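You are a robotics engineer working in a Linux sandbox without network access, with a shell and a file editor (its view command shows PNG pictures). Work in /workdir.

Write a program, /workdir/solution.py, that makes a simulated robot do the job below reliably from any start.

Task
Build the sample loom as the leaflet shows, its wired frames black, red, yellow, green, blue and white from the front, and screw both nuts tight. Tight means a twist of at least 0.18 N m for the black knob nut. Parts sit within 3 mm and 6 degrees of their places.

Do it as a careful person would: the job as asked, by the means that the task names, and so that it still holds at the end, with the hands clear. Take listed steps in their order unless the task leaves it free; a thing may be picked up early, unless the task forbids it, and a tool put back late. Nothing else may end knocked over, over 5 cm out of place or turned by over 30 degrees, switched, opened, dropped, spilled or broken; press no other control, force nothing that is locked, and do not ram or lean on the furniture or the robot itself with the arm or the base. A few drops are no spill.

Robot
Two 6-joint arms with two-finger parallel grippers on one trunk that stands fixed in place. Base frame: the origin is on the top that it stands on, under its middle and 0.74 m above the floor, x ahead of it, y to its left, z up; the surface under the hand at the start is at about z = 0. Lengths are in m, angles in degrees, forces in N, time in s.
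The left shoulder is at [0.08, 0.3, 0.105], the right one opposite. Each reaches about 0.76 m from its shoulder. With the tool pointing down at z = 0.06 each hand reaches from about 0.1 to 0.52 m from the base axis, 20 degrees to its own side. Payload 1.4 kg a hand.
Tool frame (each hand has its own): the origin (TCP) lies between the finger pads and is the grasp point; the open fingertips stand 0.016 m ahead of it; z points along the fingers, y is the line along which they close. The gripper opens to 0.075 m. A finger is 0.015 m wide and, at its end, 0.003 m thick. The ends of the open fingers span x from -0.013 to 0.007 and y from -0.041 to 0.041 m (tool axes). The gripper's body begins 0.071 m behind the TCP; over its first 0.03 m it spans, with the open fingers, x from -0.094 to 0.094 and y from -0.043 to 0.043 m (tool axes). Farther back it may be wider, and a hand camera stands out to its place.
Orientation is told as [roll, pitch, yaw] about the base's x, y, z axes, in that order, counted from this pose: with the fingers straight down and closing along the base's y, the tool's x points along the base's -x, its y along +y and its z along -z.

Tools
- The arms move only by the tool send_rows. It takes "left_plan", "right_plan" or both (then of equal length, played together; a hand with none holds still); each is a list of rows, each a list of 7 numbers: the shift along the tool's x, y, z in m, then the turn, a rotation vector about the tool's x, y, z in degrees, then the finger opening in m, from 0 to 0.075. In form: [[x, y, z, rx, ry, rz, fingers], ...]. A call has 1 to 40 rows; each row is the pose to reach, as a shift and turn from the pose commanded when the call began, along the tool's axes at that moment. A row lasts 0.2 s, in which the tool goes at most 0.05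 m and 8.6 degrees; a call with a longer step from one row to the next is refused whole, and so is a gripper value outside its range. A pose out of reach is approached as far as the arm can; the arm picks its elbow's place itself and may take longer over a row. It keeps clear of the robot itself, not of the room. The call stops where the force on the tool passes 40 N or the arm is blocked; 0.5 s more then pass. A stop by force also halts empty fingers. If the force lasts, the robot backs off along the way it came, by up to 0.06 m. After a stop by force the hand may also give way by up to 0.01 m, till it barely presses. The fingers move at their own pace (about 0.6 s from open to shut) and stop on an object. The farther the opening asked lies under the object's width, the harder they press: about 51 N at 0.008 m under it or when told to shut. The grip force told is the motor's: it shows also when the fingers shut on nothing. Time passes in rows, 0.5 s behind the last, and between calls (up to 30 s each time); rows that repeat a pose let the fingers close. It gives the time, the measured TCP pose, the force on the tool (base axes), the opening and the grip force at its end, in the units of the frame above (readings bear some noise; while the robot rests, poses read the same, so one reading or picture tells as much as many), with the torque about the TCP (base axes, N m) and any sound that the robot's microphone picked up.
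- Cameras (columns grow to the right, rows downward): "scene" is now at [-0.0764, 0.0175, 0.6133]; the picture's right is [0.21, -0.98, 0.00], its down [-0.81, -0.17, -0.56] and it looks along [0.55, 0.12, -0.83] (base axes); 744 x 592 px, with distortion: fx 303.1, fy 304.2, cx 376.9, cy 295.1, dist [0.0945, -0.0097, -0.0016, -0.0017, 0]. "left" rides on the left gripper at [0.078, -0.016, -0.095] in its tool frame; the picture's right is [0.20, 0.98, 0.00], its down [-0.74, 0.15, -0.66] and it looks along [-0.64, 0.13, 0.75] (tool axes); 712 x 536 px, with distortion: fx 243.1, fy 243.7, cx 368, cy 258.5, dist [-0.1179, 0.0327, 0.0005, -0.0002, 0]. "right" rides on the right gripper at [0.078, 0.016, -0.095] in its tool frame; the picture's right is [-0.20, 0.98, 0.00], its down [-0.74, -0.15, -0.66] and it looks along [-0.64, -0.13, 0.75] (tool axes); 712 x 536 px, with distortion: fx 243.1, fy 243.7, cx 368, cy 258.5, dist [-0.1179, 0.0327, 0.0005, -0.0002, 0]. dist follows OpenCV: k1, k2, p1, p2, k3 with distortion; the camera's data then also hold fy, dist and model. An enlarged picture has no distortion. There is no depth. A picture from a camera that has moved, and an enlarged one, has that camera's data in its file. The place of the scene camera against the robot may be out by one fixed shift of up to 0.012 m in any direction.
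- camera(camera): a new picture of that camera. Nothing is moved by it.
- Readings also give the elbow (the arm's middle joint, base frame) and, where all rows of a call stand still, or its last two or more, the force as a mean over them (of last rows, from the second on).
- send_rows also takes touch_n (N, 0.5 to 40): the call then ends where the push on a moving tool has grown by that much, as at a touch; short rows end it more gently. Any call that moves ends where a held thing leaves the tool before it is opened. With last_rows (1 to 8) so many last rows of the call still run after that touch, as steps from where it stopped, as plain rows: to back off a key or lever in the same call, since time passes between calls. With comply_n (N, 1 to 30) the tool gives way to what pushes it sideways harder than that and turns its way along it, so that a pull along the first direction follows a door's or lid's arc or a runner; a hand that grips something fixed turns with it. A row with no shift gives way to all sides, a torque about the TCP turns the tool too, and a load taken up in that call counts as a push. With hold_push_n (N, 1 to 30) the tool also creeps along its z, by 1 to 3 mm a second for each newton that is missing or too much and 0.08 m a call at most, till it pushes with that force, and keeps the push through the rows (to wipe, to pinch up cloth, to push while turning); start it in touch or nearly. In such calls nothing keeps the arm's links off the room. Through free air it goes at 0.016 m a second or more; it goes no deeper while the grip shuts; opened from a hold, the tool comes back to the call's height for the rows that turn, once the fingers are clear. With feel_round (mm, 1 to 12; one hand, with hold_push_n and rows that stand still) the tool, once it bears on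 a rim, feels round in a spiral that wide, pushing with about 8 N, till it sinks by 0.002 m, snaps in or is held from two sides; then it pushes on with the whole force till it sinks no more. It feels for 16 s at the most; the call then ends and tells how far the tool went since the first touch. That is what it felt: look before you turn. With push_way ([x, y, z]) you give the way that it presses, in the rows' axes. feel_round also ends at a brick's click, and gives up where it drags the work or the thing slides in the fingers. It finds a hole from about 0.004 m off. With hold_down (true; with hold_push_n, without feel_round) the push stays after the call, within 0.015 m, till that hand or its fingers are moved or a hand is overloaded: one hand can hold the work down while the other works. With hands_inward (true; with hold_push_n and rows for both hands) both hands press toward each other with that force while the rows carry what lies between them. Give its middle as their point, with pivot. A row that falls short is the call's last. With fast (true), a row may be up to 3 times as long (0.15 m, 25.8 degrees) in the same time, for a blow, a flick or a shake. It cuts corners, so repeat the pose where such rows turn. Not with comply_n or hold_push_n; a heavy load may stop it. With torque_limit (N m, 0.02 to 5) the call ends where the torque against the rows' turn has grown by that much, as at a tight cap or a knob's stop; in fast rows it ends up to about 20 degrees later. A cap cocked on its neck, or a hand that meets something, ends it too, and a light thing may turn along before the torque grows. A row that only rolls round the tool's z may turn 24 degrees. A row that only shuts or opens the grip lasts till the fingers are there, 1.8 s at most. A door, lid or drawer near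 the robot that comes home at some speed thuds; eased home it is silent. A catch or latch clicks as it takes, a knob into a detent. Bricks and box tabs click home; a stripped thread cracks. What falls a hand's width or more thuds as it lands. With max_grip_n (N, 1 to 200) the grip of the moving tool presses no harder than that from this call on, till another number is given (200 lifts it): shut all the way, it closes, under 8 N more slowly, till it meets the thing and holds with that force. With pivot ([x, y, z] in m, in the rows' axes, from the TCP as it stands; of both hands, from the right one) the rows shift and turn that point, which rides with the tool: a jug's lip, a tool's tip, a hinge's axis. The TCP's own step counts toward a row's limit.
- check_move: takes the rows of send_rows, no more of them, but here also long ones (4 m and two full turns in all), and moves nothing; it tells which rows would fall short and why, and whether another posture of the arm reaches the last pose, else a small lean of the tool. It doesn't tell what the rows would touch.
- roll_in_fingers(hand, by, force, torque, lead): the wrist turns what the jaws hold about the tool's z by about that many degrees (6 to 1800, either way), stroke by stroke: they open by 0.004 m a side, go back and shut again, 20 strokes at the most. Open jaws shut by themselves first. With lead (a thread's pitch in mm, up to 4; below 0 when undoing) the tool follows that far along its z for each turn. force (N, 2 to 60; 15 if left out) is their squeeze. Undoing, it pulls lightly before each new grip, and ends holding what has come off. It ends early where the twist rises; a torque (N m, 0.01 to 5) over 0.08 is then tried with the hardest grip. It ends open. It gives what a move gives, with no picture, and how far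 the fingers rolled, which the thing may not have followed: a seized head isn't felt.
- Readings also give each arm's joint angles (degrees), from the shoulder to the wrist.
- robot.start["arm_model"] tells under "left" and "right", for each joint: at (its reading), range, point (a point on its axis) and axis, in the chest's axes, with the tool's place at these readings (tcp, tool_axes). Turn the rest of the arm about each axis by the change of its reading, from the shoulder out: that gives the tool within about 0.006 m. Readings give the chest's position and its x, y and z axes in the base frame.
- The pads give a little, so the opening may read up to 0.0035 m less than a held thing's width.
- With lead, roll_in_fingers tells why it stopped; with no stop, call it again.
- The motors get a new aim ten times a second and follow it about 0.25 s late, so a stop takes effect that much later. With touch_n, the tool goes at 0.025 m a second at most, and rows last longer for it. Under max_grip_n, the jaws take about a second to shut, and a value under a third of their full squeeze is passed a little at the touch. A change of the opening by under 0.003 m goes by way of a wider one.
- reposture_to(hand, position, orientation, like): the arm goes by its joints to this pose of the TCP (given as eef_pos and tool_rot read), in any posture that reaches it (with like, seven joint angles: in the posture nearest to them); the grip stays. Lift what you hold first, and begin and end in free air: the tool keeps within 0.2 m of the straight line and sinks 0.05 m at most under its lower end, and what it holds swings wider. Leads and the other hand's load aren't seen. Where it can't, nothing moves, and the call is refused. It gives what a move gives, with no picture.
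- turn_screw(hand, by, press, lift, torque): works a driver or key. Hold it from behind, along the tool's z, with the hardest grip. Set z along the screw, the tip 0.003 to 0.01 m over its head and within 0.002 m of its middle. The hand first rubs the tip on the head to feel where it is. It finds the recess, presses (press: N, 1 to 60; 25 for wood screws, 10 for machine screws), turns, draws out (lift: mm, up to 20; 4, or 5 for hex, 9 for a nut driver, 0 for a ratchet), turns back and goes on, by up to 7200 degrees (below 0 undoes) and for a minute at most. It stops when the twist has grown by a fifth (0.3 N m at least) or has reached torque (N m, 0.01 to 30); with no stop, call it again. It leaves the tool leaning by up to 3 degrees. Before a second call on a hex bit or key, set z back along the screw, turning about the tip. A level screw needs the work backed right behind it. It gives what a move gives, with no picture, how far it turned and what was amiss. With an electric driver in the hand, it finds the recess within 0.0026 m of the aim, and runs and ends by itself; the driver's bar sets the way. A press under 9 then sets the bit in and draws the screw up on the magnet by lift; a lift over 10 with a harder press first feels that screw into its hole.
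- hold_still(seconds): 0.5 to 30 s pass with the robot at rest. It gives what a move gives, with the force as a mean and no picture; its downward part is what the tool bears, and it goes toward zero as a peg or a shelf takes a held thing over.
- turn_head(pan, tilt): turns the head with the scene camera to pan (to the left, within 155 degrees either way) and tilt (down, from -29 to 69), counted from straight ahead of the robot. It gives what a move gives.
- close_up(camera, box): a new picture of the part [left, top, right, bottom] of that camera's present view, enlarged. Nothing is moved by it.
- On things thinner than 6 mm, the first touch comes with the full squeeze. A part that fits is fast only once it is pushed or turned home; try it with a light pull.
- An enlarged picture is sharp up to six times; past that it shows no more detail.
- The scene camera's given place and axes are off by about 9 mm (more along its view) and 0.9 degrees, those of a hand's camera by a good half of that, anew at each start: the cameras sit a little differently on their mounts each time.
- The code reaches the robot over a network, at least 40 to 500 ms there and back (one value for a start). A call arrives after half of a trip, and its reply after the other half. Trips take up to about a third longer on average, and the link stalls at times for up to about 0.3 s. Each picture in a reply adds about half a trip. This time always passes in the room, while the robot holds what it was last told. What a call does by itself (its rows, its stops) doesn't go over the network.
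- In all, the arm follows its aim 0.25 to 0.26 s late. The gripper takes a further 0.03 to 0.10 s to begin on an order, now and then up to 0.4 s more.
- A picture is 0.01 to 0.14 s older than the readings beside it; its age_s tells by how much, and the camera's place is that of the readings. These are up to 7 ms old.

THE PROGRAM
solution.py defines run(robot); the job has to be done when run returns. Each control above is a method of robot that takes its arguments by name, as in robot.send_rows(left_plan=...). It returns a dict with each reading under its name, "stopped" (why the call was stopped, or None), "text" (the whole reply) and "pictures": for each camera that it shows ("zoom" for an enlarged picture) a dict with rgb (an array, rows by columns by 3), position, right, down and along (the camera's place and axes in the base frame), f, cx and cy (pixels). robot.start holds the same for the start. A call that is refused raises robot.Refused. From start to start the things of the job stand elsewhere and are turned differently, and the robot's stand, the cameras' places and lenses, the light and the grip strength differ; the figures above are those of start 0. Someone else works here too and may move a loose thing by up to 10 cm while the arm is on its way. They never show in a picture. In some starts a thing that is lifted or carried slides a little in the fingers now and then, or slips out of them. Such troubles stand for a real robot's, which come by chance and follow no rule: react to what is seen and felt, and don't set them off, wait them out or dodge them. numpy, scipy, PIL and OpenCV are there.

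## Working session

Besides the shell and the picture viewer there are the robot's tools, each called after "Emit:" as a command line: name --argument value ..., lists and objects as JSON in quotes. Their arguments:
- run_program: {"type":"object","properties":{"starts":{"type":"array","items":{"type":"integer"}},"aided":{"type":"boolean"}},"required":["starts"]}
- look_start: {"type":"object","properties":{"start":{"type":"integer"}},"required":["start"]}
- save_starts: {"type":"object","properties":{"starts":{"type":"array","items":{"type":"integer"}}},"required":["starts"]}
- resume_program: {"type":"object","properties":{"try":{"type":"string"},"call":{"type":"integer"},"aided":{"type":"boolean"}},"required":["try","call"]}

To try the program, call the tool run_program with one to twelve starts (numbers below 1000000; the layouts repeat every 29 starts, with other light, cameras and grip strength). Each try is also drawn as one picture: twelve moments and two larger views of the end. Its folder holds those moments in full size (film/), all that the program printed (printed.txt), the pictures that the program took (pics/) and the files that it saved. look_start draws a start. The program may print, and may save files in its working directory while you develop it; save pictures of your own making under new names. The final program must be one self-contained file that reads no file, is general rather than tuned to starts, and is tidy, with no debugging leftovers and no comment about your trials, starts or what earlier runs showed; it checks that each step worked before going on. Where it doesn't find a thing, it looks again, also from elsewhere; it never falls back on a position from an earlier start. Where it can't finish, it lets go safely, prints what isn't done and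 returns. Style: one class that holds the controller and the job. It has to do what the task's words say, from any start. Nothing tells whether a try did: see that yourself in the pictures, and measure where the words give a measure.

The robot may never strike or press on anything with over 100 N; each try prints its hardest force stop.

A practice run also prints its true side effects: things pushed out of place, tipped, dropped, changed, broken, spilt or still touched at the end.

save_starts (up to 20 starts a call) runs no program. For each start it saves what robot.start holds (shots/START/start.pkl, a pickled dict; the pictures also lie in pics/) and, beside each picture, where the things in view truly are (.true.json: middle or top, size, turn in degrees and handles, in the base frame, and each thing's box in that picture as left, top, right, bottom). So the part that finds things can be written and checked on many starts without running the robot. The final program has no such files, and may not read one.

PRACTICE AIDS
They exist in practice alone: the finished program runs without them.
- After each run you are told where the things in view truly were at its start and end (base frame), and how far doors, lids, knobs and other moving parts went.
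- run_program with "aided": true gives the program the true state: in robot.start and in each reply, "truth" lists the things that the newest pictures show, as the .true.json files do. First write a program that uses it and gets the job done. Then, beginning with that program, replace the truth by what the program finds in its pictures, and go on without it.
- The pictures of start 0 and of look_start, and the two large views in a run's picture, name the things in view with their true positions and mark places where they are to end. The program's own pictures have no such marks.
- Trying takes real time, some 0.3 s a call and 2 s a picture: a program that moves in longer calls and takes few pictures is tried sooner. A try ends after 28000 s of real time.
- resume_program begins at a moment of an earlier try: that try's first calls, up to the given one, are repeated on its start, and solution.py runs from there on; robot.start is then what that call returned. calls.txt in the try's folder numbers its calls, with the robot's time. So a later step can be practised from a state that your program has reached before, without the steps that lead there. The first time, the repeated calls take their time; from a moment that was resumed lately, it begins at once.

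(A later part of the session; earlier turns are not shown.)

```bash
cd /workdir; cat src/a_geometry.py src/b_solids.py src/c_kit.py
```

```text
"""Builds the sample loom with two soft arms, by looking at every step.

The parts are known as solids. Their edges are fitted to the cameras' pictures, which tells where
they are and where each hand truly is; the hands then close the gap that is seen.
Lengths are in metres and angles in degrees, but the drawings of the parts are in millimetres.
"""
import itertools
from types import SimpleNamespace

import cv2
import numpy as np
from scipy.optimize import linear_sum_assignment
from scipy.spatial.transform import Rotation

MM = 0.001
DEG = np.pi / 180


# ---------------------------------------------------------------- poses

def rot(axis, angle):
    """Rotation about 'x', 'y' or 'z'; angle may be an array."""
    angle = np.asarray(angle, float) * DEG
    k = 'xyz'.index(axis)
    i, j = (k + 1) % 3, (k + 2) % 3
    R = np.zeros(angle.shape + (3, 3))
    R[..., k, k] = 1
    R[..., i, i] = R[..., j, j] = np.cos(angle)
    R[..., j, i] = np.sin(angle)
    R[..., i, j] = -np.sin(angle)
    return R


def pose(place=(0, 0, 0), R=np.eye(3)):
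    place, R = np.asarray(place, float), np.asarray(R, float)
    T = np.zeros(np.broadcast_shapes(place.shape[:-1], R.shape[:-2]) + (4, 4))
    T[..., :3, :3], T[..., :3, 3], T[..., 3, 3] = R, place, 1
    return T


def inverse(T):
    R = np.swapaxes(T[..., :3, :3], -1, -2)
    return pose(-(R @ T[..., :3, 3:])[..., 0], R)


def carry(T, points):
    """Points of a body in the frame that the body's pose T is told in."""
    return points @ np.swapaxes(T[..., :3, :3], -1, -2) + T[..., None, :3, 3]


def nudge(step):
    """The pose for a shift and a rotation vector (radians)."""
    step = np.asarray(step, float)
    return pose(step[..., :3], Rotation.from_rotvec(step[..., 3:]).as_matrix())


def gap(A, B):
    """The shift and rotation vector (radians), in A's axes, that lead from A to B."""
    D = inverse(A) @ B
    return np.concatenate([D[..., :3, 3], Rotation.from_matrix(D[..., :3, :3]).as_rotvec()], -1)


def adjoint(T):
    """Turns a small shift and turn, told in the axes of a frame at T, into the axes that T is told in."""
    R = T[:3, :3]
    return np.block([[R, np.cross(T[:3, 3], R.T).T], [np.zeros((3, 3)), R]])


def between(A, B, shares):
    return A @ nudge(np.outer(shares, gap(A, B)))


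def raised(T, height):
    return pose((0, 0, height)) @ T


def heading(T):
    return np.arctan2(T[1, 0], T[0, 0]) / DEG


def unit(v):
    return v / np.maximum(np.linalg.norm(v, axis=-1, keepdims=True), 1e-12)


def facing(place, target):
    """A pose at a place whose z axis points at the target."""
    z = unit(target - place)
    x = unit(np.cross([0.01, 0.02, 1], z))
    return pose(place, np.stack([x, np.cross(z, x), z], -1))


def sizes(shift, turn):
    """Six figures for a pose, from millimetres and degrees given for each axis or for all three."""
    return np.r_[np.ones(3) * shift * MM, np.ones(3) * turn * DEG]


def spread(shift, turn):
    return np.diag(sizes(shift, turn) ** 2)


def offset(x=0.0, y=0.0, z=0.0, roll=0.0, pitch=0.0, yaw=0.0):
    """A pose from millimetres and degrees."""
    return pose(np.array([x, y, z]) * MM, rot('z', yaw) @ rot('y', pitch) @ rot('x', roll))


# ---------------------------------------------------------------- the arm

SIDE = {'left': 1, 'right': -1}
DOWN = np.diag([-1.0, 1.0, -1.0])
FOOT = {hand: np.array([0.06, 0.3 * side, 0]) for hand, side in SIDE.items()}
SHOULDER = np.array([0.02, 0, 0.105])
UPPER_ARM = np.array([0, 0, 0.264])
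FOREARM = np.array([0.245, 0, 0.06])
WRIST = np.array([0, 0, -0.074])
TOOL = np.array([0.044, 0, 0.1663])
OPEN = 0.075
FOREARM_BALLS = np.array([(0, 0, z, 0.045) for z in (0, 0.06, 0.12, 0.18, 0.25)])
HAND_MIDDLE = np.array([[-0.035, 0, -0.1]])
BEND = np.arctan2(FOREARM[2], FOREARM[0]) / DEG
JOINT_LOW = np.array([-148, -88, BEND + 12, -88, -88, -118])
JOINT_HIGH = np.array([148, 118, 175, 88, 88, 118])
JOINT_PLAY = np.array([0.2, 0.7, 0.55, 0.55, 0.4, 0.4])
STOP_SCATTER = np.array([0.06, 0.12, 0.12, 0.1, 0.08, 0.08])


def read_pose(reply, hand):
    turn = Rotation.from_euler('xyz', reply[hand + '_tool_rot'], degrees=True)
    return pose(reply[hand + '_eef_pos'], turn.as_matrix() @ DOWN)


def tool_pose(place, yaw=0.0, tilt=0.0):
    """The tool over a place; a positive tilt swings the fingers away from the hand's camera."""
    return pose(place, rot('z', yaw) @ rot('y', -np.asarray(tilt, float)) @ DOWN)


def arm_chain(hand, q):
    """Points on the six joint axes, those axes and the tool's pose at the joint angles q."""
    q = np.moveaxis(np.asarray(q, float), -1, 0)
    swing = rot('z', q[0])
    upper = swing @ rot('y', q[1])
    fore = swing @ rot('y', q[1] + q[2] - 90)
    wrist = swing @ rot('y', q[1] + q[2] + q[3] - 180)
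    hand_axes = wrist @ rot('x', q[4])
    R = hand_axes @ rot('z', q[5]) @ DOWN
    shoulder = FOOT[hand] + swing @ SHOULDER
    elbow = shoulder + upper @ UPPER_ARM
    knuckle = elbow + fore @ FOREARM
    centre = knuckle + wrist @ WRIST
    points = np.stack([FOOT[hand] + 0 * centre, shoulder, elbow, knuckle, centre, centre], -2)
    axes = np.stack([swing[..., 2], *[swing[..., 1]] * 3, wrist[..., 0], hand_axes[..., 2]], -2)
    return points, axes, pose(centre + R @ TOOL, R)


def forward(hand, q):
    return arm_chain(hand, q)[2]


def jacobian(hand, q):
    """The tool's shift and turn, in its own axes, for each radian of each joint."""
    points, axes, T = arm_chain(hand, q)
    return np.hstack([np.cross(axes, T[:3, 3] - points) @ T[:3, :3], axes @ T[:3, :3]]).T


def joint_angles(hand, T):
    """Joint angles, elbow up, for tool poses; the arm is stretched toward those out of reach."""
    centre = T[..., :3, 3] - T[..., :3, :3] @ TOOL - FOOT[hand]
    swing = np.arctan2(centre[..., 1], centre[..., 0]) / DEG
    R = rot('z', -swing) @ T[..., :3, :3] @ DOWN
    pitch = np.arctan2(R[..., 0, 2], R[..., 2, 2])
    lean = -np.arcsin(np.clip(R[..., 1, 2], -1, 1))
    roll = np.arctan2(R[..., 1, 0], R[..., 1, 1])
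    out = np.hypot(centre[..., 0], centre[..., 1]) - WRIST[2] * np.sin(pitch) - SHOULDER[0]
    up = centre[..., 2] - WRIST[2] * np.cos(pitch) - SHOULDER[2]
    a, b = np.linalg.norm(UPPER_ARM), np.linalg.norm(FOREARM)
    elbow = np.arccos(np.clip((out ** 2 + up ** 2 - a * a - b * b) / (2 * a * b), -1, 1))
    q2 = (np.arctan2(out, up) - np.arctan2(b * np.sin(elbow), a + b * np.cos(elbow))) / DEG
    q3 = elbow / DEG + BEND
    return np.stack([swing, q2, q3, pitch / DEG + 180 - q2 - q3, lean / DEG, roll / DEG], -1)


def weight_on_joints(hand, q):
    """About how hard the arm's own weight twists each joint, in kilogram metres."""
    points, axes, T = arm_chain(hand, q)
    masses = [(3, 1.0, points[..., 2, :]), (4, 0.9, points[..., 3, :]), (6, 1.0, carry(T, HAND_MIDDLE)[..., 0, :])]
    return sum(mass * (np.arange(6) < joints) * np.cross(place[..., None, :] - points, axes)[..., 2]
               for joints, mass, place in masses)


def leeway(q):
    """Degrees left to the nearest end of a joint's range; below zero the pose is out of reach."""
    return np.minimum(q - JOINT_LOW, JOINT_HIGH - q).min(-1)


# ---------------------------------------------------------------- solids

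COLOURS = {
    'table': (140, 100, 55), 'cherry': (145, 90, 48), 'pine': (235, 178, 98), 'steel': (200, 175, 135),
    'post': (160, 118, 78), 'label': (200, 70, 52), 'hole': (45, 33, 22), 'knob': (68, 60, 47),
    'finger': (85, 74, 58), 'purple': (140, 100, 105), 'white': (235, 205, 158), 'blue': (72, 88, 115),
    'green': (82, 120, 60), 'yellow': (250, 180, 42), 'red': (178, 62, 48), 'black': (68, 60, 47),
    'paper': (255, 240, 200), 'any': (141, 101, 56)}
MATERIALS = list(COLOURS)
CONVEX, CONCAVE, ROUND = range(3)


def prism(outline, axis, low, high, material, bevel=0.0, radius=0.0):
    """A convex outline drawn out along an axis; with a radius it stands for a cylinder."""
    k = 'xyz'.index(axis)
    ends = [np.insert(np.asarray(outline, float), k, end, axis=1) * MM for end in (low, high)]
    return loft(*ends, material, bevel, radius)


def loft(first, second, material, bevel=0.0, radius=0.0):
    """The convex solid between two outlines: its planes, and its edges with the faces they join."""
    middle = (first.mean(0) + second.mean(0)) / 2
    ahead = np.roll(first, -1, 0)
    normals = [np.cross(ahead - first, second - first)]
    normals += [np.cross(end[1] - end[0], end[2] - end[0])[None] for end in (first, second)]
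    anchors = np.vstack([first, first[:1], second[:1]])
    normals = unit(np.vstack(normals))
    normals *= np.sign(((anchors - middle) * normals).sum(1))[:, None]
    edges = []
    for i in range(len(first)):
        edges.append((first[i - 1], first[i], normals[:-2][i - 1], normals[-2], bevel * MM, CONVEX))
        edges.append((second[i - 1], second[i], normals[:-2][i - 1], normals[-1], bevel * MM, CONVEX))
        if not radius:
            edges.append((first[i], second[i], normals[:-2][i - 1], normals[i], bevel * MM, CONVEX))
    if radius:
        a, b = first.mean(0), second.mean(0)
        edges += [(*ends, normals[0], normals[0], radius * MM, ROUND) for ends in ((a, b), (b, a))]
    return SimpleNamespace(normals=normals, offsets=(normals * anchors).sum(1), edges=edges,
                           corners=np.vstack([first, second]), material=MATERIALS.index(material))


def box(x, y, z, material, bevel=0.0):
    """Each extent is a pair of ends, or one number for a half width about zero."""
    x, y, z = [(-e, e) if np.isscalar(e) else e for e in (x, y, z)]
    return prism([(x[0], y[0]), (x[1], y[0]), (x[1], y[1]), (x[0], y[1])], 'z', *z, material, bevel)


def polygon(centre, radius, sides):
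    turn = (np.arange(sides) + 0.5) * 2 * np.pi / sides
    return np.add(centre, np.c_[np.cos(turn), np.sin(turn)] * radius / np.cos(np.pi / sides))


def cylinder(centre, radius, axis, low, high, material, bevel=0.0, sides=16):
    return prism(polygon(centre, radius, sides), axis, low, high, material, bevel, radius)


def depth_outside(shape, points):
    """How far points lie outside a shape, or a little less; below zero they are inside."""
    beyond = points.astype('f4') @ shape.normals.T - shape.offsets
    return np.maximum.reduceat(beyond, shape.starts, axis=-1).min(-1)


def make_shape(solids, spacing=2.0):
    """Joins solids into one shape, with sample points along the edges that remain on its outside."""
    counts = [len(s.offsets) for s in solids]
    corners = np.vstack([s.corners for s in solids])
    shape = SimpleNamespace(
        normals=np.vstack([s.normals for s in solids]).astype('f4'),
        offsets=np.concatenate([s.offsets for s in solids]).astype('f4'),
        starts=np.cumsum([0] + counts[:-1]), owner=np.repeat(np.arange(len(solids)), counts),
        materials=np.array([s.material for s in solids]), corners=corners,
        low=corners.min(0), high=corners.max(0))
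    a, b, n1, n2, radius, kind = map(np.array, zip(*[e for s in solids for e in s.edges]))
    length = np.linalg.norm(b - a, axis=1)
    number = np.maximum(1, np.round(length / (spacing * MM))).astype(int)
    edge = np.repeat(np.arange(len(a)), number)
    share = np.concatenate([(np.arange(n) + 0.5) / n for n in number])
    points = a[edge] + (b - a)[edge] * share[:, None]
    n1, n2, radius, kind = n1[edge], n2[edge], radius[edge], kind[edge]
    skew = (n1 * n2).sum(1, keepdims=True)
    off1, off2 = unit(n1 - skew * n2), unit(n2 - skew * n1)
    covered1, covered2, buried = [depth_outside(shape, points + 0.04 * MM * way) < 0
                                  for way in (n1 - off2, n2 - off1, unit(n1 + n2))]
    concave = (covered1 != covered2) & buried
    keep = (kind == ROUND) | concave | ~(covered1 | covered2 | buried)
    concave &= kind != ROUND
    n1, n2 = [np.where((concave & covered)[:, None], -n, n) for covered, n in ((covered1, n1), (covered2, n2))]
    radius, kind = np.where(concave, 0, radius), np.where(concave, CONCAVE, kind)
    inset = np.where(kind == CONVEX, radius, 0)[:, None] * (n1 + n2) / np.maximum(1 + skew, 0.2)
    shape.edges = SimpleNamespace(
        points=(points - inset)[keep], along=unit(b - a)[edge][keep], n1=n1[keep], n2=n2[keep],
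        radius=radius[keep], kind=kind[keep], number=edge[keep], share=share[keep],
        length=(length / number)[edge][keep], slack=(np.where(kind == ROUND, 0.04, 0.6) * radius + 0.15 * MM)[keep])
    return shape


def cast(origin, rays, bodies):
    """Where rays first meet the bodies (shape, pose) or the table: distance, material, normal, body."""
    distance = np.where(rays[:, 2] < 0, -origin[2] / np.minimum(rays[:, 2], -1e-6), 9.0)
    material, met = np.zeros(len(rays), int), np.full(len(rays), -1)
    normal = np.tile([0.0, 0.0, 1.0], (len(rays), 1))
    for index, (shape, T) in enumerate(bodies):
        start, ways = (origin - T[:3, 3]) @ T[:3, :3], rays @ T[:3, :3] + 1e-12
        slabs = (np.stack([shape.low, shape.high]) - start)[:, None] / ways
        near, far = slabs.min(0).max(1), slabs.max(0).min(1)
        which = np.flatnonzero((near <= far) & (far > 0) & (near < distance))
        if not len(which):
            continue
        slope = ways[which].astype('f4') @ shape.normals.T + np.float32(1e-12)
        reach = (shape.offsets - shape.normals @ start.astype('f4')) / slope
        entries = np.where(slope < 0, reach, -9)
        enter = np.maximum.reduceat(entries, shape.starts, axis=1)
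        leave = np.minimum.reduceat(np.where(slope < 0, 9, reach), shape.starts, axis=1)
        enter[(enter > leave) | (enter < 0)] = 99
        solid, first = enter.argmin(1), enter.min(1)
        hit = first < distance[which]
        which, solid = which[hit], solid[hit]
        plane = np.where(shape.owner == solid[:, None], entries[hit], -99).argmax(1)
        distance[which], material[which], met[which] = first[hit], shape.materials[solid], index
        normal[which] = shape.normals[plane] @ T[:3, :3].T
    return distance, material, normal, met



# ---------------------------------------------------------------- the kit and the hands, in millimetres

FRAMES = ('black', 'red', 'yellow', 'green', 'blue', 'white')
SLOTS = (-42, -24, -8, 8, 24, 42)
RACK_SLOTS = np.arange(6) * 35 - 87.5
STAND_SLOTS = (-26, 26)
GROOVE, STUD = 71, 101
BOTH = (1, -1)


def draw_base():
    solids = [box(137, 115, (0, 16), 'cherry', 2), box((-132.5, -112), 40, (16, 16.1), 'label')]
    for side in BOTH:
        y, post = side * GROOVE, (0, side * STUD)
        solids += [box(124.5, (y + s * 6.5, y + s * 14.3), (16, 26), 'cherry') for s in BOTH]
        solids += [box((s * 124.5, s * 132.7), (y - 14.3, y + 14.3), (16, 26), 'cherry') for s in BOTH]
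        solids += [cylinder(post, 8.5, 'z', 16, 131.2, 'post'), cylinder(post, 8.5, 'z', 131.2, 131.3, 'steel'),
                   cylinder(post, 3.8, 'z', 131.3, 155, 'steel', 0.4, 12)]
    return solids


def draw_side():
    def column(a, b, top, chamfer=(0, 0)):
        right = [(b, top - 1.7), (b - 1.7, top)] if chamfer[1] else [(b, top)]
        left = [(a + 1.7, top), (a, top - 1.7)] if chamfer[0] else [(a, top)]
        return np.array([(a, 0), (b, 0), *right, *left])

    tooth = (1, 1)
    half = [column(4.65, 11.35, 30), column(11.35, 20.65, 115, tooth), column(20.65, 27.35, 30),
            column(27.35, 38.65, 115, tooth), column(38.65, 45.35, 30), column(45.35, 56, 82, tooth),
            column(56, 74.7, 52, (0, 1)), column(74.7, 85.3, 30), column(85.3, 106.7, 64, tooth),
            column(106.7, 115.3, 48), column(115.3, 124, 64, tooth)]
    outlines = [column(-4.65, 4.65, 115, tooth)] + [outline * [s, 1] for outline in half for s in BOTH]
    return [prism(outline, 'y', -6, 6, 'pine', 0.2) for outline in outlines]


def draw_frame(colour):
    solids = [box(3, 54, (0, 10), colour, 0.6), box(3, 54, (52, 62), colour, 0.6), box(3, 11, (62, 82), colour, 0.6)]
    for s in BOTH:
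        solids += [box(5, (s * 54, s * 64), (0, 62), colour, 0.8), box(3, (s * 64, s * 81), (0, 62), colour, 0.6)]
    return solids


def draw_beam(material, radius):
    solids = [cylinder((0, 0), radius, 'y', -54, 54, material)]
    for s in BOTH:
        solids += [prism(polygon((0, 0), 16, 8), 'y', s * 54, s * 62.3, 'cherry'),
                   cylinder((0, 0), 4.5, 'y', s * 62.3, s * 82.6, 'steel', sides=12)]
    return solids


def draw_rack():
    ends = np.c_[np.r_[-103.4, RACK_SLOTS + 3.5], np.r_[RACK_SLOTS - 3.5, 103.4]]
    return [box(103.4, 79, (0, 6), 'cherry', 0.8)] + [
        box(x, (s * 67, s * 79), (6, 26), 'cherry', 0.8) for x in ends for s in BOTH]


def draw_full_rack():
    solids = draw_rack()
    for x in RACK_SLOTS:
        solids += [box((x - 3, x + 3), y, z, 'any', 0.6) for y, z in (
            (54, (6, 16)), (54, (58, 68)), (11, (68, 88)), ((-81, -54), (6, 68)), ((54, 81), (6, 68)))]
    return solids


def draw_stand():
    return [box(89.5, 44, (0, 6), 'cherry', 0.8)] + [
        box((s * 70, s * 89.5), y, (6, 26), 'cherry', 0.8) for y in ((-44, -33), (-19, 19), (33, 44)) for s in BOTH]


def make_kind(solids, hull, rest=0.0):
    """A shape with the boxes that enclose it and the height of its origin when it rests on the table."""
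    shape = make_shape(solids)
    ends = np.array([[(-e, e) if np.isscalar(e) else sorted(e) for e in extents] for extents in hull]) * MM
    shape.middles, shape.halves, shape.rest = ends.mean(2), np.diff(ends)[..., 0] / 2, rest * MM
    grids = [np.array(list(itertools.product(*[np.linspace(a, b, int((b - a) / 0.012) + 2) for a, b in extents])))
             for extents in ends]
    shape.balls = np.pad(np.vstack(grids), ((0, 0), (0, 1)))
    return shape


def make_kit():
    frame_hull = [(3, 81, (0, 62)), (3, 11, (62, 82))] + [(5, (s * 54, s * 64), (0, 62)) for s in BOTH]
    beam_ends = [(17, (s * 54, s * 62.3), 16) for s in BOTH] + [(5, 83, 5)]
    kit = {colour: make_kind(draw_frame(colour), frame_hull) for colour in FRAMES}
    kit['base'] = make_kind(draw_base(), [(137, 115, (0, 16))] + [extents for s in BOTH for extents in (
        (133, (s * 56, s * 86), (16, 26)), (8.5, (s * 92.5, s * 109.5), (16, 131)), (4, (s * 97, s * 105), (131, 155)))])
    kit['side'] = make_kind(draw_side(), [(124, 6, (0, 52)), (56, 6, (52, 82)), (38.7, 6, (82, 115))] + [
        ((s * 85, s * 124), 6, (52, 64)) for s in BOTH], 3)
    kit['bar'] = make_kind([box(8, 64, 8, 'pine', 1.4)] + [box(4, (s * 64, s * 81), 4, 'pine', 0.3) for s in BOTH],
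                           [(8, 64, 8), (4, 81, 4)], 8)
    kit['cloth'] = make_kind(draw_beam('cherry', 11.3), [(11, 54, 11)] + beam_ends, 16)
    kit['warp'] = make_kind(draw_beam('purple', 14), [(14, 54, 14)] + beam_ends, 16)
    kit['rail'] = make_kind([box(20, 115, 6, 'cherry')] + [
        cylinder((0, s * STUD), 4.75, 'z', 6, 6.1, 'hole', sides=20) for s in BOTH], [(20, 115, 6)], 6)
    kit['nut'] = make_kind([cylinder((0, 0), radius, 'z', low, high, material, 0, 32) for radius, low, high, material in (
        (9.2, -8, -3, 'knob'), (14, -3, 7.9, 'knob'), (14.5, -2.5, 7.4, 'knob'), (4.6, 7.9, 8, 'hole'))],
        [(14, 7, 8), (7, 14, 8), (11, 11, 8)], 8)
    kit['rack'] = make_kind(draw_rack(), [(104, 79, (0, 6))] + [(104, (s * 67, s * 79), (6, 26)) for s in BOTH])
    kit['full rack'] = make_kind(draw_full_rack(), [(104, 81, (0, 68))])
    kit['stand'] = make_kind(draw_stand(), [(90, 44, (0, 6))] + [((s * 70, s * 90), 44, (6, 26)) for s in BOTH])
    kit['leaflet'] = make_kind([prism([(0, 3), (1, 3), (149.5, 260), (148.5, 260)], 'y', -210, 210, 'paper')],
                               [((x, 150), 212, (0, (x + 15) * 1.75)) for x in range(0, 150, 15)])
    pole = [np.insert(polygon((x, 0), 22, 8), 2, z, axis=1) * MM for x, z in ((0, 10), (-100, 450))]
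    kit['mast'] = make_kind([cylinder((0, 0), 52, 'z', 0, 10, 'finger'), loft(*pole, 'finger')],
                            [(48, 48, (0, 12)), (34, 34, (12, 70)), ((-70, 16), 28, (70, 200)), ((-140, -12), 28, (200, 600))])
    kit['foot'] = make_kind([box(36, 100, (0, 8), 'finger'), cylinder((0, 0), 38, 'z', 8, 140, 'finger')],
                            [(38, 100, (0, 10)), (48, 48, (10, 160))])
    kit['limb'] = make_kind([cylinder((0, 0), 38, 'z', -30, 215, 'paper', sides=8), box(50, 58, (215, 335), 'finger')],
                            [(42, 42, (-30, 215)), (55, 60, (215, 335))])
    kit['palm'] = make_kind([box((-94, 15), 50, (-101, -66), 'finger'), cylinder((-44, 0), 34, 'z', -260, -101, 'finger')],
                            [((-94, 100), 55, (-260, 16))])
    for hand, side in itertools.product(SIDE, BOTH):
        kit[hand, side] = make_shape(draw_finger(side, side == SIDE[hand]))
    return kit


FINGER_LEVELS = (16, 2.5, -14.4, -46, -59)


def finger_section(z, wide):
    """A finger's far edge, near edge and thickness at a level of the tool's z; one of each pair is the wider."""
    far = np.interp(-z, (-16, -2.5, 100), (-3.9, -16.5, -89.3) if wide else (-3.9, -15.2, -70.5))
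    return far, 6.1 + (0.08 if wide else 0.11) * (16 - z), np.interp(-z, (-16, 14.4, 46, 59), (3.4, 6.5, 16.1, 19.8))


def draw_finger(side, wide):
    rings = []
    for z in FINGER_LEVELS:
        far, near, thick = finger_section(z, wide)
        rings.append(np.array([(far, 0, z), (near, 0, z), (near, side * thick, z), (far, side * thick, z)]) * MM)
    return [loft(a, b, 'finger', 0.3) for a, b in zip(rings, rings[1:])]


def hand_balls(mount, opening):
    """Balls (centre, radius) that fill the fingers, and others that fill the gripper's body and its camera."""
    half, fingers = opening / MM / 2, []
    for z in (14.5, 9, 3, -5, -14, -24, -35, -47, -58):
        far, near, thick = finger_section(z, True)
        for x in np.linspace(far + thick / 4, near - thick / 4, int((near - far) / (thick + 2)) + 2):
            fingers += [(x, s * (half + thick / 2), z, thick / 2) for s in BOTH]
    breadth = max(43, half + 20) - 11
    housing = [(x, y, -78, 12) for x in np.linspace(-83, 2, 7) for y in np.linspace(-breadth, breadth, 6)]
    housing += [(-44, 0, -112, 42), (-44, 0, -145, 38), (-44, 0, -180, 48), (-85, 0, -105, 20)]
    camera = mount[:3, 3] / MM - 12 * mount[:3, 2]
    housing += [(*camera, 20)] + [(*place, 9) for place in np.linspace(camera, (-15, 0, -135), 7)]
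    return np.array(fingers) * MM, np.array(housing) * MM


def clearance(tools, balls, obstacles, table=True):
    """The least gap between the balls, carried by each tool pose, and the obstacles (shape, pose)."""
    points, radii = carry(tools, balls[:, :3]).astype('f4'), balls[:, 3].astype('f4')
    least = (points[..., 2] - radii).min(-1) if table else np.full(len(tools), 1.0, 'f4')
    low, high = points.min(1) - 0.06, points.max(1) + 0.06
    for shape, T in obstacles:
        middles, extents = carry(T, shape.middles), shape.halves @ np.abs(T[:3, :3].T)
        near = ((low[:, None] < middles + extents) & (high[:, None] > middles - extents)).all(-1)
        which = np.flatnonzero(near.any(1))
        if not len(which):
            continue
        local = T[:3, :3].T.astype('f4') @ np.swapaxes(points[which] - T[:3, 3].astype('f4'), 1, 2)
        for middle, half in zip(shape.middles[near.any(0)].astype('f4'), shape.halves[near.any(0)].astype('f4')):
            beyond = np.abs(local - middle[:, None]) - half[:, None]
            distance = np.sqrt((np.maximum(beyond, 0) ** 2).sum(1)) + np.minimum(beyond.max(1), 0)
            least[which] = np.minimum(least[which], (distance - radii).min(1))
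    return least
```

```bash
cd /workdir; cat src/d_vision.py src/e_search.py src/f1_grips.py
```

```text
# ---------------------------------------------------------------- fitting shapes to pictures

LUMA = np.array([0.3, 0.5, 0.2], 'f4')
LOG_COLOURS = np.log(np.array(list(COLOURS.values())) + 15.0)
REACH = 7
FEWEST_EDGES = 8


def make_body(name, T, shape=None, parent=None):
    """Something with a pose on its parent. Its slots and lever tie that pose to the shared covariance."""
    return SimpleNamespace(name=name, T=T, shape=shape, parent=parent, slots=np.zeros(0, int), lever=np.eye(6))


def place_of(body):
    return body.T if body.parent is None else place_of(body.parent) @ body.T


def lineage(body):
    return [] if body is None else [body] + lineage(body.parent)


def camera_pose(picture):
    axes = Rotation.from_matrix(np.c_[picture['right'], picture['down'], picture['along']])
    return pose(picture['position'], axes.as_matrix())


def make_shot(picture, camera):
    return SimpleNamespace(
        image=picture['rgb'].astype('f4'), camera=camera, blurred={},
        focal=np.array([picture['f'], picture.get('fy', picture['f'])]),
        centre=np.array([picture['cx'], picture['cy']]), dist=picture.get('dist', np.zeros(5)),
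        size=np.array(picture['rgb'].shape[1::-1]))


def pixels(shot, points, camera=None):
    """Where points of the base frame lie in a picture; those out of view lie far outside it."""
    camera = place_of(shot.camera) if camera is None else camera
    local = (points - camera[:3, 3]) @ camera[:3, :3]
    flat = local[..., :2] / np.maximum(local[..., 2:], 1e-3)
    flat *= np.minimum(1, 2.4 / np.maximum(np.linalg.norm(flat, axis=-1, keepdims=True), 1e-9))
    x, y = flat[..., 0], flat[..., 1]
    k1, k2, p1, p2, k3 = shot.dist
    r = x * x + y * y
    grow = 1 + r * (k1 + r * (k2 + r * k3))
    bent = np.stack([x * grow + 2 * p1 * x * y + p2 * (r + 2 * x * x),
                     y * grow + p1 * (r + 2 * y * y) + 2 * p2 * x * y], -1)
    return bent * shot.focal + shot.centre


def in_picture(shot, spots, border=4):
    return ((spots > border) & (spots < shot.size - 1 - border)).all(-1)


def colours_at(shot, spots, blur):
    if blur not in shot.blurred:
        shot.blurred[blur] = cv2.GaussianBlur(shot.image, (0, 0), blur)
    grid = spots.reshape(len(spots), -1, 2).astype('f4')
    found = cv2.remap(shot.blurred[blur], grid, None, cv2.INTER_LINEAR, borderMode=cv2.BORDER_REPLICATE)
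    return found.reshape(spots.shape[:-1] + (3,))


def contour(edges, T, eye):
    """The edge samples as they show from a point: places, outward ways, directions, and which face it."""
    eye = (eye - T[:3, 3]) @ T[:3, :3]
    sight = edges.points - eye
    sight -= edges.along * (sight * edges.along).sum(1, keepdims=True)
    across = unit(np.cross(edges.along, sight))
    front1, front2 = (edges.n1 * sight).sum(1) < 0, (edges.n2 * sight).sum(1) < 0
    out = unit(edges.n1 + edges.n2)
    rim = front1 != front2
    out[rim] = (across * np.sign((across * out).sum(1, keepdims=True)))[rim]
    curved = edges.kind == ROUND
    sine = np.minimum(edges.radius / np.maximum(np.linalg.norm(sight, axis=1), 1e-6), 0.9)[:, None]
    out[curved] = (across * np.sqrt(1 - sine ** 2) - unit(sight) * sine)[curved]
    fronting = curved | np.where(edges.kind == CONCAVE, front1 & front2, front1 | front2)
    return carry(T, edges.points + out * edges.radius[:, None]), out @ T[:3, :3].T, edges.along @ T[:3, :3].T, fronting


def visible_edges(shot, targets, scenery, scale, most=600):
    """Sample points on the targets' edges that the camera sees, with the change of colour to expect."""
    eye = place_of(shot.camera)[:3, 3]
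    rows = []
    for index, body in enumerate(targets):
        edges = body.shape.edges
        points, out, along, fronting = contour(edges, place_of(body), eye)
        spots = pixels(shot, points)
        stretch = np.linalg.norm(pixels(shot, points + along * edges.length[:, None]) - spots, axis=1)
        stretch *= fronting & in_picture(shot, spots)
        run = np.cumsum(stretch)
        keep = np.flatnonzero(np.diff(run // max(2 + 1.5 * scale, run[-1] / (2 * most)), prepend=0) > 0)
        rows.append((points[keep], out[keep], along[keep], np.full(len(keep), index), keep,
                     edges.number[keep] + 1000 * index, edges.kind[keep], edges.slack[keep]))
    points, out, along, owner, sample, edge, kind, slack = [np.concatenate(column) for column in zip(*rows)]
    bodies = [(body.shape, place_of(body)) for body in scenery]
    sight = points + out * (slack[:, None] + 0.2 * MM) - eye
    length = np.linalg.norm(sight, axis=1)
    seen = cast(eye, unit(sight), bodies)[0] > length - 0.3 * MM
    points, along, owner, sample, edge, kind, slack, length = [
        a[seen] for a in (points, along, owner, sample, edge, kind, slack, length)]
    spots = pixels(shot, points)
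    across = unit(np.cross(along, points - eye))
    normal = unit(pixels(shot, points + along * 1e-5) - spots)[:, ::-1] * [1, -1]
    zoom = ((pixels(shot, points + across * 1e-5) - spots) * normal).sum(1) / 1e-5
    step = across * (np.sign(zoom) * np.maximum(1.2 * scale / (np.abs(zoom) + 1), slack))[:, None]
    (far1, stuff1, face1, _), (far2, stuff2, face2, _) = [
        cast(eye, unit(points + sign * step - eye), bodies) for sign in (1, -1)]
    change = LOG_COLOURS[stuff1] - LOG_COLOURS[stuff2]
    brighter = change @ LUMA
    tint = change - change.mean(1, keepdims=True)
    tint = 2.0 * unit(tint) * np.minimum(1, np.linalg.norm(tint, axis=1, keepdims=True) / 0.2)
    lean = np.clip(brighter / 0.9 + 0.45 * (face1[:, 2] - face2[:, 2]), -1, 1)
    distinct = (stuff1 != stuff2) | ((face1 * face2).sum(1) < 0.9) | (np.abs(far1 - far2) > 6 * MM)
    keep = distinct & (np.minimum(far1, far2) > length - 0.012 - 8 * np.linalg.norm(step, axis=1))
    crowd = np.bincount(edge[keep], minlength=edge.max(initial=0) + 1)[edge]
    weight = np.where(kind == CONCAVE, 0.5, 1.0) / np.sqrt(1 + crowd / 8)
    local = np.zeros_like(points)
    for index, body in enumerate(targets):
        local[owner == index] = carry(inverse(place_of(body)), points[owner == index])
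    return SimpleNamespace(
        local=local[keep], owner=owner[keep], sample=sample[keep], normal=normal[keep], weight=weight[keep],
        zoom=np.abs(zoom[keep]), unsigned=(1 / (1 + np.abs(lean)))[keep].astype('f4'),
        signed=(tint + (lean / (1 + np.abs(lean)))[:, None] * LUMA)[keep].astype('f4'))


def edge_motion(shot, marks, targets, free):
    """The samples' pixels, and how these move with the whitened steps of the free bodies."""
    points = np.zeros_like(marks.local)
    for index, body in enumerate(targets):
        points[marks.owner == index] = carry(place_of(body), marks.local[marks.owner == index])
    spots = pixels(shot, points)
    slope = np.stack([pixels(shot, points + way * 1e-6) - spots for way in np.eye(3)], -1) / 1e-6
    motion = 0
    for body, root in free:
        T = place_of(body)
        sign = np.array([any(b is body for b in lineage(t)) for t in targets], float)[marks.owner]
        sign -= any(b is body for b in lineage(shot.camera))
        shift = slope @ T[:3, :3] * sign[:, None, None]
        motion = motion + np.concatenate([shift, np.cross(carry(inverse(T), points)[:, None], shift)], -1) @ root
    return spots, motion


def edge_response(change, marks, rows=slice(None)):
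    """How well relative changes of colour (sample, place, colour) agree with the edge expected."""
    return np.abs(change @ LUMA) * marks.unsigned[rows, None] + np.einsum('npc,nc->np', change, marks.signed[rows])


def saturate(response):
    response = np.maximum(response, 0) ** 2
    return response / (response + 0.12 ** 2)


def edge_candidates(shot, marks, spots, scale):
    """The best few edges across each sample: their offsets in pixels and their strengths."""
    steps = np.arange(-REACH - 2, REACH + 3) * scale
    tangent = marks.normal[:, ::-1] * [1, -1]
    grid = (spots[:, None, None] + steps[:, None, None] * marks.normal[:, None, None]
            + np.array([-1.5, 0, 1.5])[:, None] * scale * tangent[:, None, None])
    profile = colours_at(shot, grid, 0.6 * scale).mean(2)
    level = profile.mean(1, keepdims=True) + 15
    response = edge_response((profile[:, 2:] - profile[:, :-2]) / level, marks) * 1.5
    before, here, after = response[:, :-2], response[:, 1:-1], response[:, 2:]
    strength = saturate(here) * ((here > before) & (here >= after))
    offset = steps[2:-2] + scale * 0.5 * (after - before) / np.maximum(2 * here - before - after, 1e-6)
    best = np.argsort(-strength, axis=1)[:, :3]
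    return np.take_along_axis(offset, best, 1), np.take_along_axis(strength, best, 1)


def fit(shot, targets, scenery, cov, rng, beam=6):
    """Finds the poses of the uncertain bodies and the camera that lay the targets' edges on the picture's.

    Nothing is changed. The result tells the share of the outline that found an edge, the poses, and
    the step and covariance of the shared estimate; it is None if too little is in view.
    """
    chains = [b for body in targets + [shot.camera] for b in lineage(body)]
    bodies = list({id(b): b for b in chains if len(b.slots)}.values())
    shared = np.hstack([cov[:, b.slots] @ b.lever.T for b in bodies])
    values, vectors = np.linalg.eigh(np.vstack([b.lever @ shared[b.slots] for b in bodies]))
    vectors, deviations = vectors[:, values > 1e-11], np.sqrt(values[values > 1e-11])
    free = list(zip(bodies, np.split(vectors * deviations, len(bodies))))
    before = [body.T for body in bodies]

    def move(state):
        for (body, root), T in zip(free, before):
            body.T = T @ nudge(root @ state)

    def outline(state, scale):
        move(state)
        return visible_edges(shot, targets, scenery, scale)

    def settle(state, marks, scale, widths):
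        move(state)
        spots, motion = edge_motion(shot, marks, targets, free)
        found, strength = edge_candidates(shot, marks, spots, scale)
        slope, blur = np.einsum('na,nak->nk', marks.normal, motion), np.hypot(0.8 * scale, 0.15 * MM * marks.zoom)
        step = np.zeros(len(state))
        for width in widths:
            near = strength * np.exp(-0.5 * ((found - (slope @ step)[:, None]) / (width * blur[:, None])) ** 2)
            share = near / (near.sum(1, keepdims=True) + 0.25) * (marks.weight / blur ** 2 / width)[:, None]
            normal = np.eye(len(state)) + slope.T @ (slope * share.sum(1)[:, None])
            step = np.linalg.solve(normal, slope.T @ (share * found).sum(1) - state)
        state = state + step
        support = marks.weight @ near.max(1) / (marks.weight.sum() + 3)
        return SimpleNamespace(state=state, support=support, score=support - 0.002 * (state @ state), normal=normal)

    def search():
        rest = np.zeros(len(deviations))
        marks = outline(rest, 1)
        if len(marks.owner) < FEWEST_EDGES:
            return None
        doubt = np.sqrt(np.median((edge_motion(shot, marks, targets, free)[1] ** 2).sum((1, 2))))
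        ladder = 2 ** np.arange(int(np.clip(np.log2(doubt / 4), 0, 2)), -1, -1)
        coarse = outline(rest, ladder[0]) if ladder[0] > 1 else marks
        coarse = coarse if len(coarse.owner) >= FEWEST_EDGES else marks
        guesses = [rest] + likely_states(shot, coarse, *edge_motion(shot, coarse, targets, free), ladder[0],
                                         int(np.clip(12 * doubt ** 2, 300, 12000)), beam if doubt > 2.5 else 1, rng)
        for scale in ladder:
            fits = []
            for state in guesses:
                own = outline(state, scale) if len(ladder) > 1 else marks
                if len(own.owner) >= FEWEST_EDGES:
                    first = settle(state, own, scale, np.geomspace(3, 1.3, 8))
                    fits.append(settle(first.state, own, scale, np.geomspace(1.8, 1, 8)))
            fits.sort(key=lambda f: -f.score)
            guesses = [f.state for f in fits[:max(2, len(fits) // 2)]]
        marks = outline(guesses[0], 1) if guesses else None
        if marks is None or len(marks.owner) < FEWEST_EDGES:
            return None
        result = settle(guesses[0], marks, 1, np.geomspace(1.5, 1, 10))
        gain = shared @ vectors / deviations
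        result.step, result.count = gain @ result.state, len(marks.owner)
        result.cov = cov - gain @ (np.eye(len(rest)) - np.linalg.inv(result.normal)) @ gain.T
        return result

    outcome = search()
    move(np.zeros(len(deviations)))
    return outcome


def likely_states(shot, marks, spots, motion, scale, trials, wanted, rng):
    """Tries random steps of the bodies and returns the best few that differ from each other."""
    states = rng.standard_normal((trials, motion.shape[-1])) * rng.uniform(0.3, 1.3, (trials, 1))
    rows = np.unique(np.linspace(0, len(spots) - 1, 200).astype(int))
    moved = (spots[rows, :, None] + motion[rows] @ states.T).transpose(0, 2, 1).astype('f4')
    one, other = [colours_at(shot, moved + sign * 1.5 * scale * marks.normal[rows, None].astype('f4'), 0.8 * scale)
                  for sign in BOTH]
    found = saturate(0.6 * edge_response((one - other) / ((one + other) / 2 + 15), marks, rows))
    scores = marks.weight[rows] @ found / marks.weight[rows].sum() - 0.002 * (states ** 2).sum(1)
    shifts, best = moved[::10].transpose(1, 0, 2) / scale, []
    for _ in range(wanted):
        best.append(scores.argmax())
        scores[np.linalg.norm(shifts - shifts[best[-1]], axis=2).mean(1) < 2.5] = -9
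    return list(states[best])


# ---------------------------------------------------------------- searching a picture

def projection(shot):
    """The matrix that takes points of the base frame into an undistorted picture."""
    return np.vstack([np.c_[np.diag(shot.focal), shot.centre], [0, 0, 1]]) @ inverse(place_of(shot.camera))[:3]


def overhead(shot, scenery, points, pitch):
    """The picture as if the camera looked straight down, and a mask of where it shows none of the scenery."""
    eye = place_of(shot.camera)[:3, 3]
    flat = (points - eye)[:, :2] * [1, -1] * eye[2] / np.maximum(eye[2] - points[:, 2:], 0.4 * eye[2]) / pitch
    view = SimpleNamespace(camera=make_body('overhead', pose(eye, rot('x', 180))), blurred={}, dist=np.zeros(5),
                           focal=np.full(2, eye[2] / pitch), centre=8 - flat.min(0), size=np.ptp(flat, axis=0).astype(int) + 16)
    warp = projection(shot)[:, :3] @ np.linalg.inv(projection(view)[:, :3])
    blur = max(0.5, 0.4 * shot.focal[0] * pitch / np.linalg.norm(points.mean(0) - eye))
    view.image = cv2.warpPerspective(cv2.GaussianBlur(shot.image, (0, 0), blur), warp, tuple(view.size),
                                     flags=cv2.INTER_LINEAR | cv2.WARP_INVERSE_MAP, borderMode=cv2.BORDER_REPLICATE)
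    grid = np.stack(np.meshgrid(*[(np.arange(size // 4) + 0.5) * size / (size // 4) for size in view.size]), -1)
    rays = unit(np.c_[(grid.reshape(-1, 2) - view.centre) / view.focal * [1, -1], -np.ones(grid.size // 2)])
    clear = (cast(eye, rays, [(b.shape, place_of(b)) for b in scenery])[3] < 0) & in_picture(shot, pixels(shot, eye + rays))
    return view, cv2.resize(clear.reshape(grid.shape[:2]).astype('f4'), tuple(view.size))


def spot(shot, shape, rests, scenery, centre, half, step=0.004):
    """Lays a shape's outline on an undistorted picture, in each way of resting, at each place of a grid.

    Returns the best poses round the centre with their scores, the best first.
    """
    reach = carry(np.array(rests), shape.corners).reshape(-1, 3)
    reach = np.array([reach.min(0), reach.max(0)]) + np.outer((-1, 1), [*half, 0])
    view, mask = overhead(shot, scenery, centre + np.array(list(itertools.product(*reach.T))), 0.45 * step)
    levels = np.log(cv2.GaussianBlur(view.image, (0, 0), 0.6) + 15)
    slopes = [cv2.Sobel(levels, -1, *way, scale=0.3) for way in ((1, 0), (0, 1))]
    project, ways, answers = projection(view), {}, {}

    def answer(way, unsigned, *signed):
        if way not in ways:
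            cos, sin = np.cos(way * np.pi / 8), np.sin(way * np.pi / 8)
            ways[way] = (cv2.addWeighted(slopes[0], cos, slopes[1], sin, 0),
                         np.abs(cv2.addWeighted(slopes[0], -sin, slopes[1], cos, 0) @ LUMA))
        across, askew = ways[way]
        response = np.abs(across @ LUMA) * (unsigned / 4) + across @ (np.array(signed, 'f4') / 4) - askew
        return (cv2.dilate(saturate(response), np.ones((3, 3))) - 0.15) * mask

    size = tuple((2 * np.asarray(half) / step + 1).astype(int))
    corner = np.array([-half[0], -half[1], 0])
    best, which = np.zeros(size[::-1], 'f4'), np.zeros(size[::-1], int)
    for index, rest in enumerate(rests):
        body = make_body('sought', pose(centre) @ rest, shape)
        marks = visible_edges(view, [body], [body], 0.7, 60)
        if len(marks.owner) < FEWEST_EDGES:
            continue
        rows = np.searchsorted(np.cumsum(marks.weight), (np.arange(48) + 0.5) / 48 * marks.weight.sum())
        keys = np.c_[np.arctan2(marks.normal[:, 1], marks.normal[:, 0]) * 8 / np.pi, 4 * marks.unsigned, 4 * marks.signed]
        total = np.zeros_like(best)
        for key, point in zip(map(tuple, np.round(keys[rows]).tolist()), carry(body.T, marks.local[rows]) + corner):
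            if key not in answers:
                answers[key] = answer(*key)
            grid = np.c_[project[:, :2] * step, project @ np.r_[point, 1]]
            total += cv2.warpPerspective(answers[key], grid, size, flags=cv2.INTER_NEAREST | cv2.WARP_INVERSE_MAP)
        which[total > best], best = index, np.maximum(best, total)
    rows, columns = np.nonzero((best == cv2.dilate(best, np.ones((7, 7)))) & (best > 4))
    found = [(best[r, c] / 48, pose(centre + corner + [c * step, r * step, 0]) @ rests[which[r, c]])
             for r, c in zip(rows, columns)]
    return sorted(found, key=lambda entry: -entry[0])[:40]


def colour_misfit(shot, body, scenery, rng):
    """How far a thing's hue, taken against the table's, is from its drawing's."""
    eye, T = place_of(shot.camera)[:3, 3], place_of(body)
    near = rng.uniform(body.shape.low, body.shape.high, (300, 3))
    points = carry(T, np.vstack([near, near + rng.normal(0, 0.05, near.shape)]))
    points = points[in_picture(shot, pixels(shot, points))]
    _, material, _, met = cast(eye, unit(points - eye), [(b.shape, place_of(b)) for b in [body] + scenery])
    if min((met == 0).sum(), (met < 0).sum()) < 10:
        return 0.0
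    excess = np.log(colours_at(shot, pixels(shot, points), 0.8) + 15) - LOG_COLOURS[material]
    return np.std(np.median(excess[met == 0], axis=0) - np.median(excess[met < 0], axis=0))


def top_colour(shot, T):
    """The colour, as logarithms, along the top bar of a wired frame."""
    points = np.array([(0, y, z) for y, z in ((-45, 62), (-30, 62), (30, 62), (45, 62), (-5, 82), (5, 82))]) * MM
    return np.log(np.median(colours_at(shot, pixels(shot, carry(T, points)), 0.8), axis=0) + 15)


def name_colours(colours):
    """The frames' names for six colours, whatever the light's own colour."""
    expected = LOG_COLOURS[[MATERIALS.index(name) for name in FRAMES]]
    misfit = ((colours - colours.mean(0))[:, None] - (expected - expected.mean(0))) @ (np.eye(3) - 0.2)
    return [FRAMES[index] for index in linear_sum_assignment((misfit ** 2).sum(-1))[1]]


# ---------------------------------------------------------------- grips

def holds(name):
    """Where a part can be pinched: place, heading of the tool, width, height of the fingertips' lowest corner, cost."""
    if name == 'side':
        return [((x, 0, z), 0, 12, z - 12, abs(x) * 0.02 + (103 - z) * 0.01) for x in (-32, -16, 0, 16, 32) for z in (103, 85)]
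    if name in FRAMES:
        return [((0, 0, 72), 90, 6, 64, 0), ((0, 0, 68), 90, 6, 55, 0), ((0, 0, 73), 0, 22, 65, 0.6)]
    if name == 'nut':
        return [((0, 0, 2), 0, 29, -4, 0)]
    width, reach, depths = {'bar': (16, 45, (5,)), 'rail': (40, 60, (3.5,)), 'cloth': (22.6, 30, (8, 5.5, 3.5)),
                            'warp': (28, 30, (9, 6, 3.5))}[name]
    return [((0, y, 1), 90, width, -depth, abs(y) * 0.03 + (depths[0] - depth) * 0.4)
            for y in np.linspace(-reach, reach, 7) for depth in depths]


def symmetries(name):
    """Turns that leave a part as it is, as far as gripping and fitting it go, and what each costs."""
    rolls = range(-40, 41, 8) if name in ('cloth', 'warp') else (0,)
    turns = list(itertools.product(range(0, 360, 10 if name == 'nut' else 180), rolls))
    return np.array([offset(yaw=yaw, pitch=roll) for yaw, roll in turns]), np.array([0.02 * abs(roll) for _, roll in turns])


def make_grips(name, shape, mount):
    """The tool's poses, in a part's frame, in which the fingers hold it and nothing else of the hand meets it."""
    grips = []
    for place, yaw, width, lowest, cost in holds(name):
        tilts = np.arange(-35, 61, 5)
        tools = tool_pose(np.zeros(3), yaw, tilts)
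        tips, pads = carry(tools, np.array([(-3.9, 0, 16), (6.1, 0, 16)]) * MM), carry(tools, np.array([(0, 0, 9)]) * MM)
        tools[:, :2, 3] = np.array(place[:2]) * MM - pads[:, 0, :2]
        tools[:, 2, 3] = lowest * MM - tips[..., 2].min(1)
        fingers, housing = hand_balls(mount, (width + 2) * MM)
        clear = ((clearance(tools, fingers, [(shape, pose())], False) > 0)
                 & (clearance(tools, housing, [(shape, pose())], False) > 4 * MM))
        costs = cost + 0.015 * np.abs(tilts - 10) + 0.08 * np.maximum(0, tilts - 45)
        grips.append(SimpleNamespace(tools=tools[clear], width=width * MM, costs=costs[clear]))
    return [grip for grip in grips if len(grip.tools)]


def withdrawn(tools, distance):
    """Tool poses moved up, but square to the fingers' closing line, so that these pass a part on both sides."""
    closing = tools[..., :3, 1]
    way = unit([0, 0, 1] - closing * closing[..., 2:])
    return pose(tools[..., :3, 3] + way * np.asarray(distance)[..., None] / np.maximum(way[..., 2:], 0.5), tools[..., :3, :3])


def height_to_clear(tools, shape, T):
    """How far the tool has to rise for its fingertips to be well above a part."""
    tips = carry(tools, np.array([(0, 0, 0.016)]))[..., 0, 2]
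    return np.clip(carry(T, shape.corners)[:, 2].max() + 0.022 - tips, 0.025, 0.09)
```

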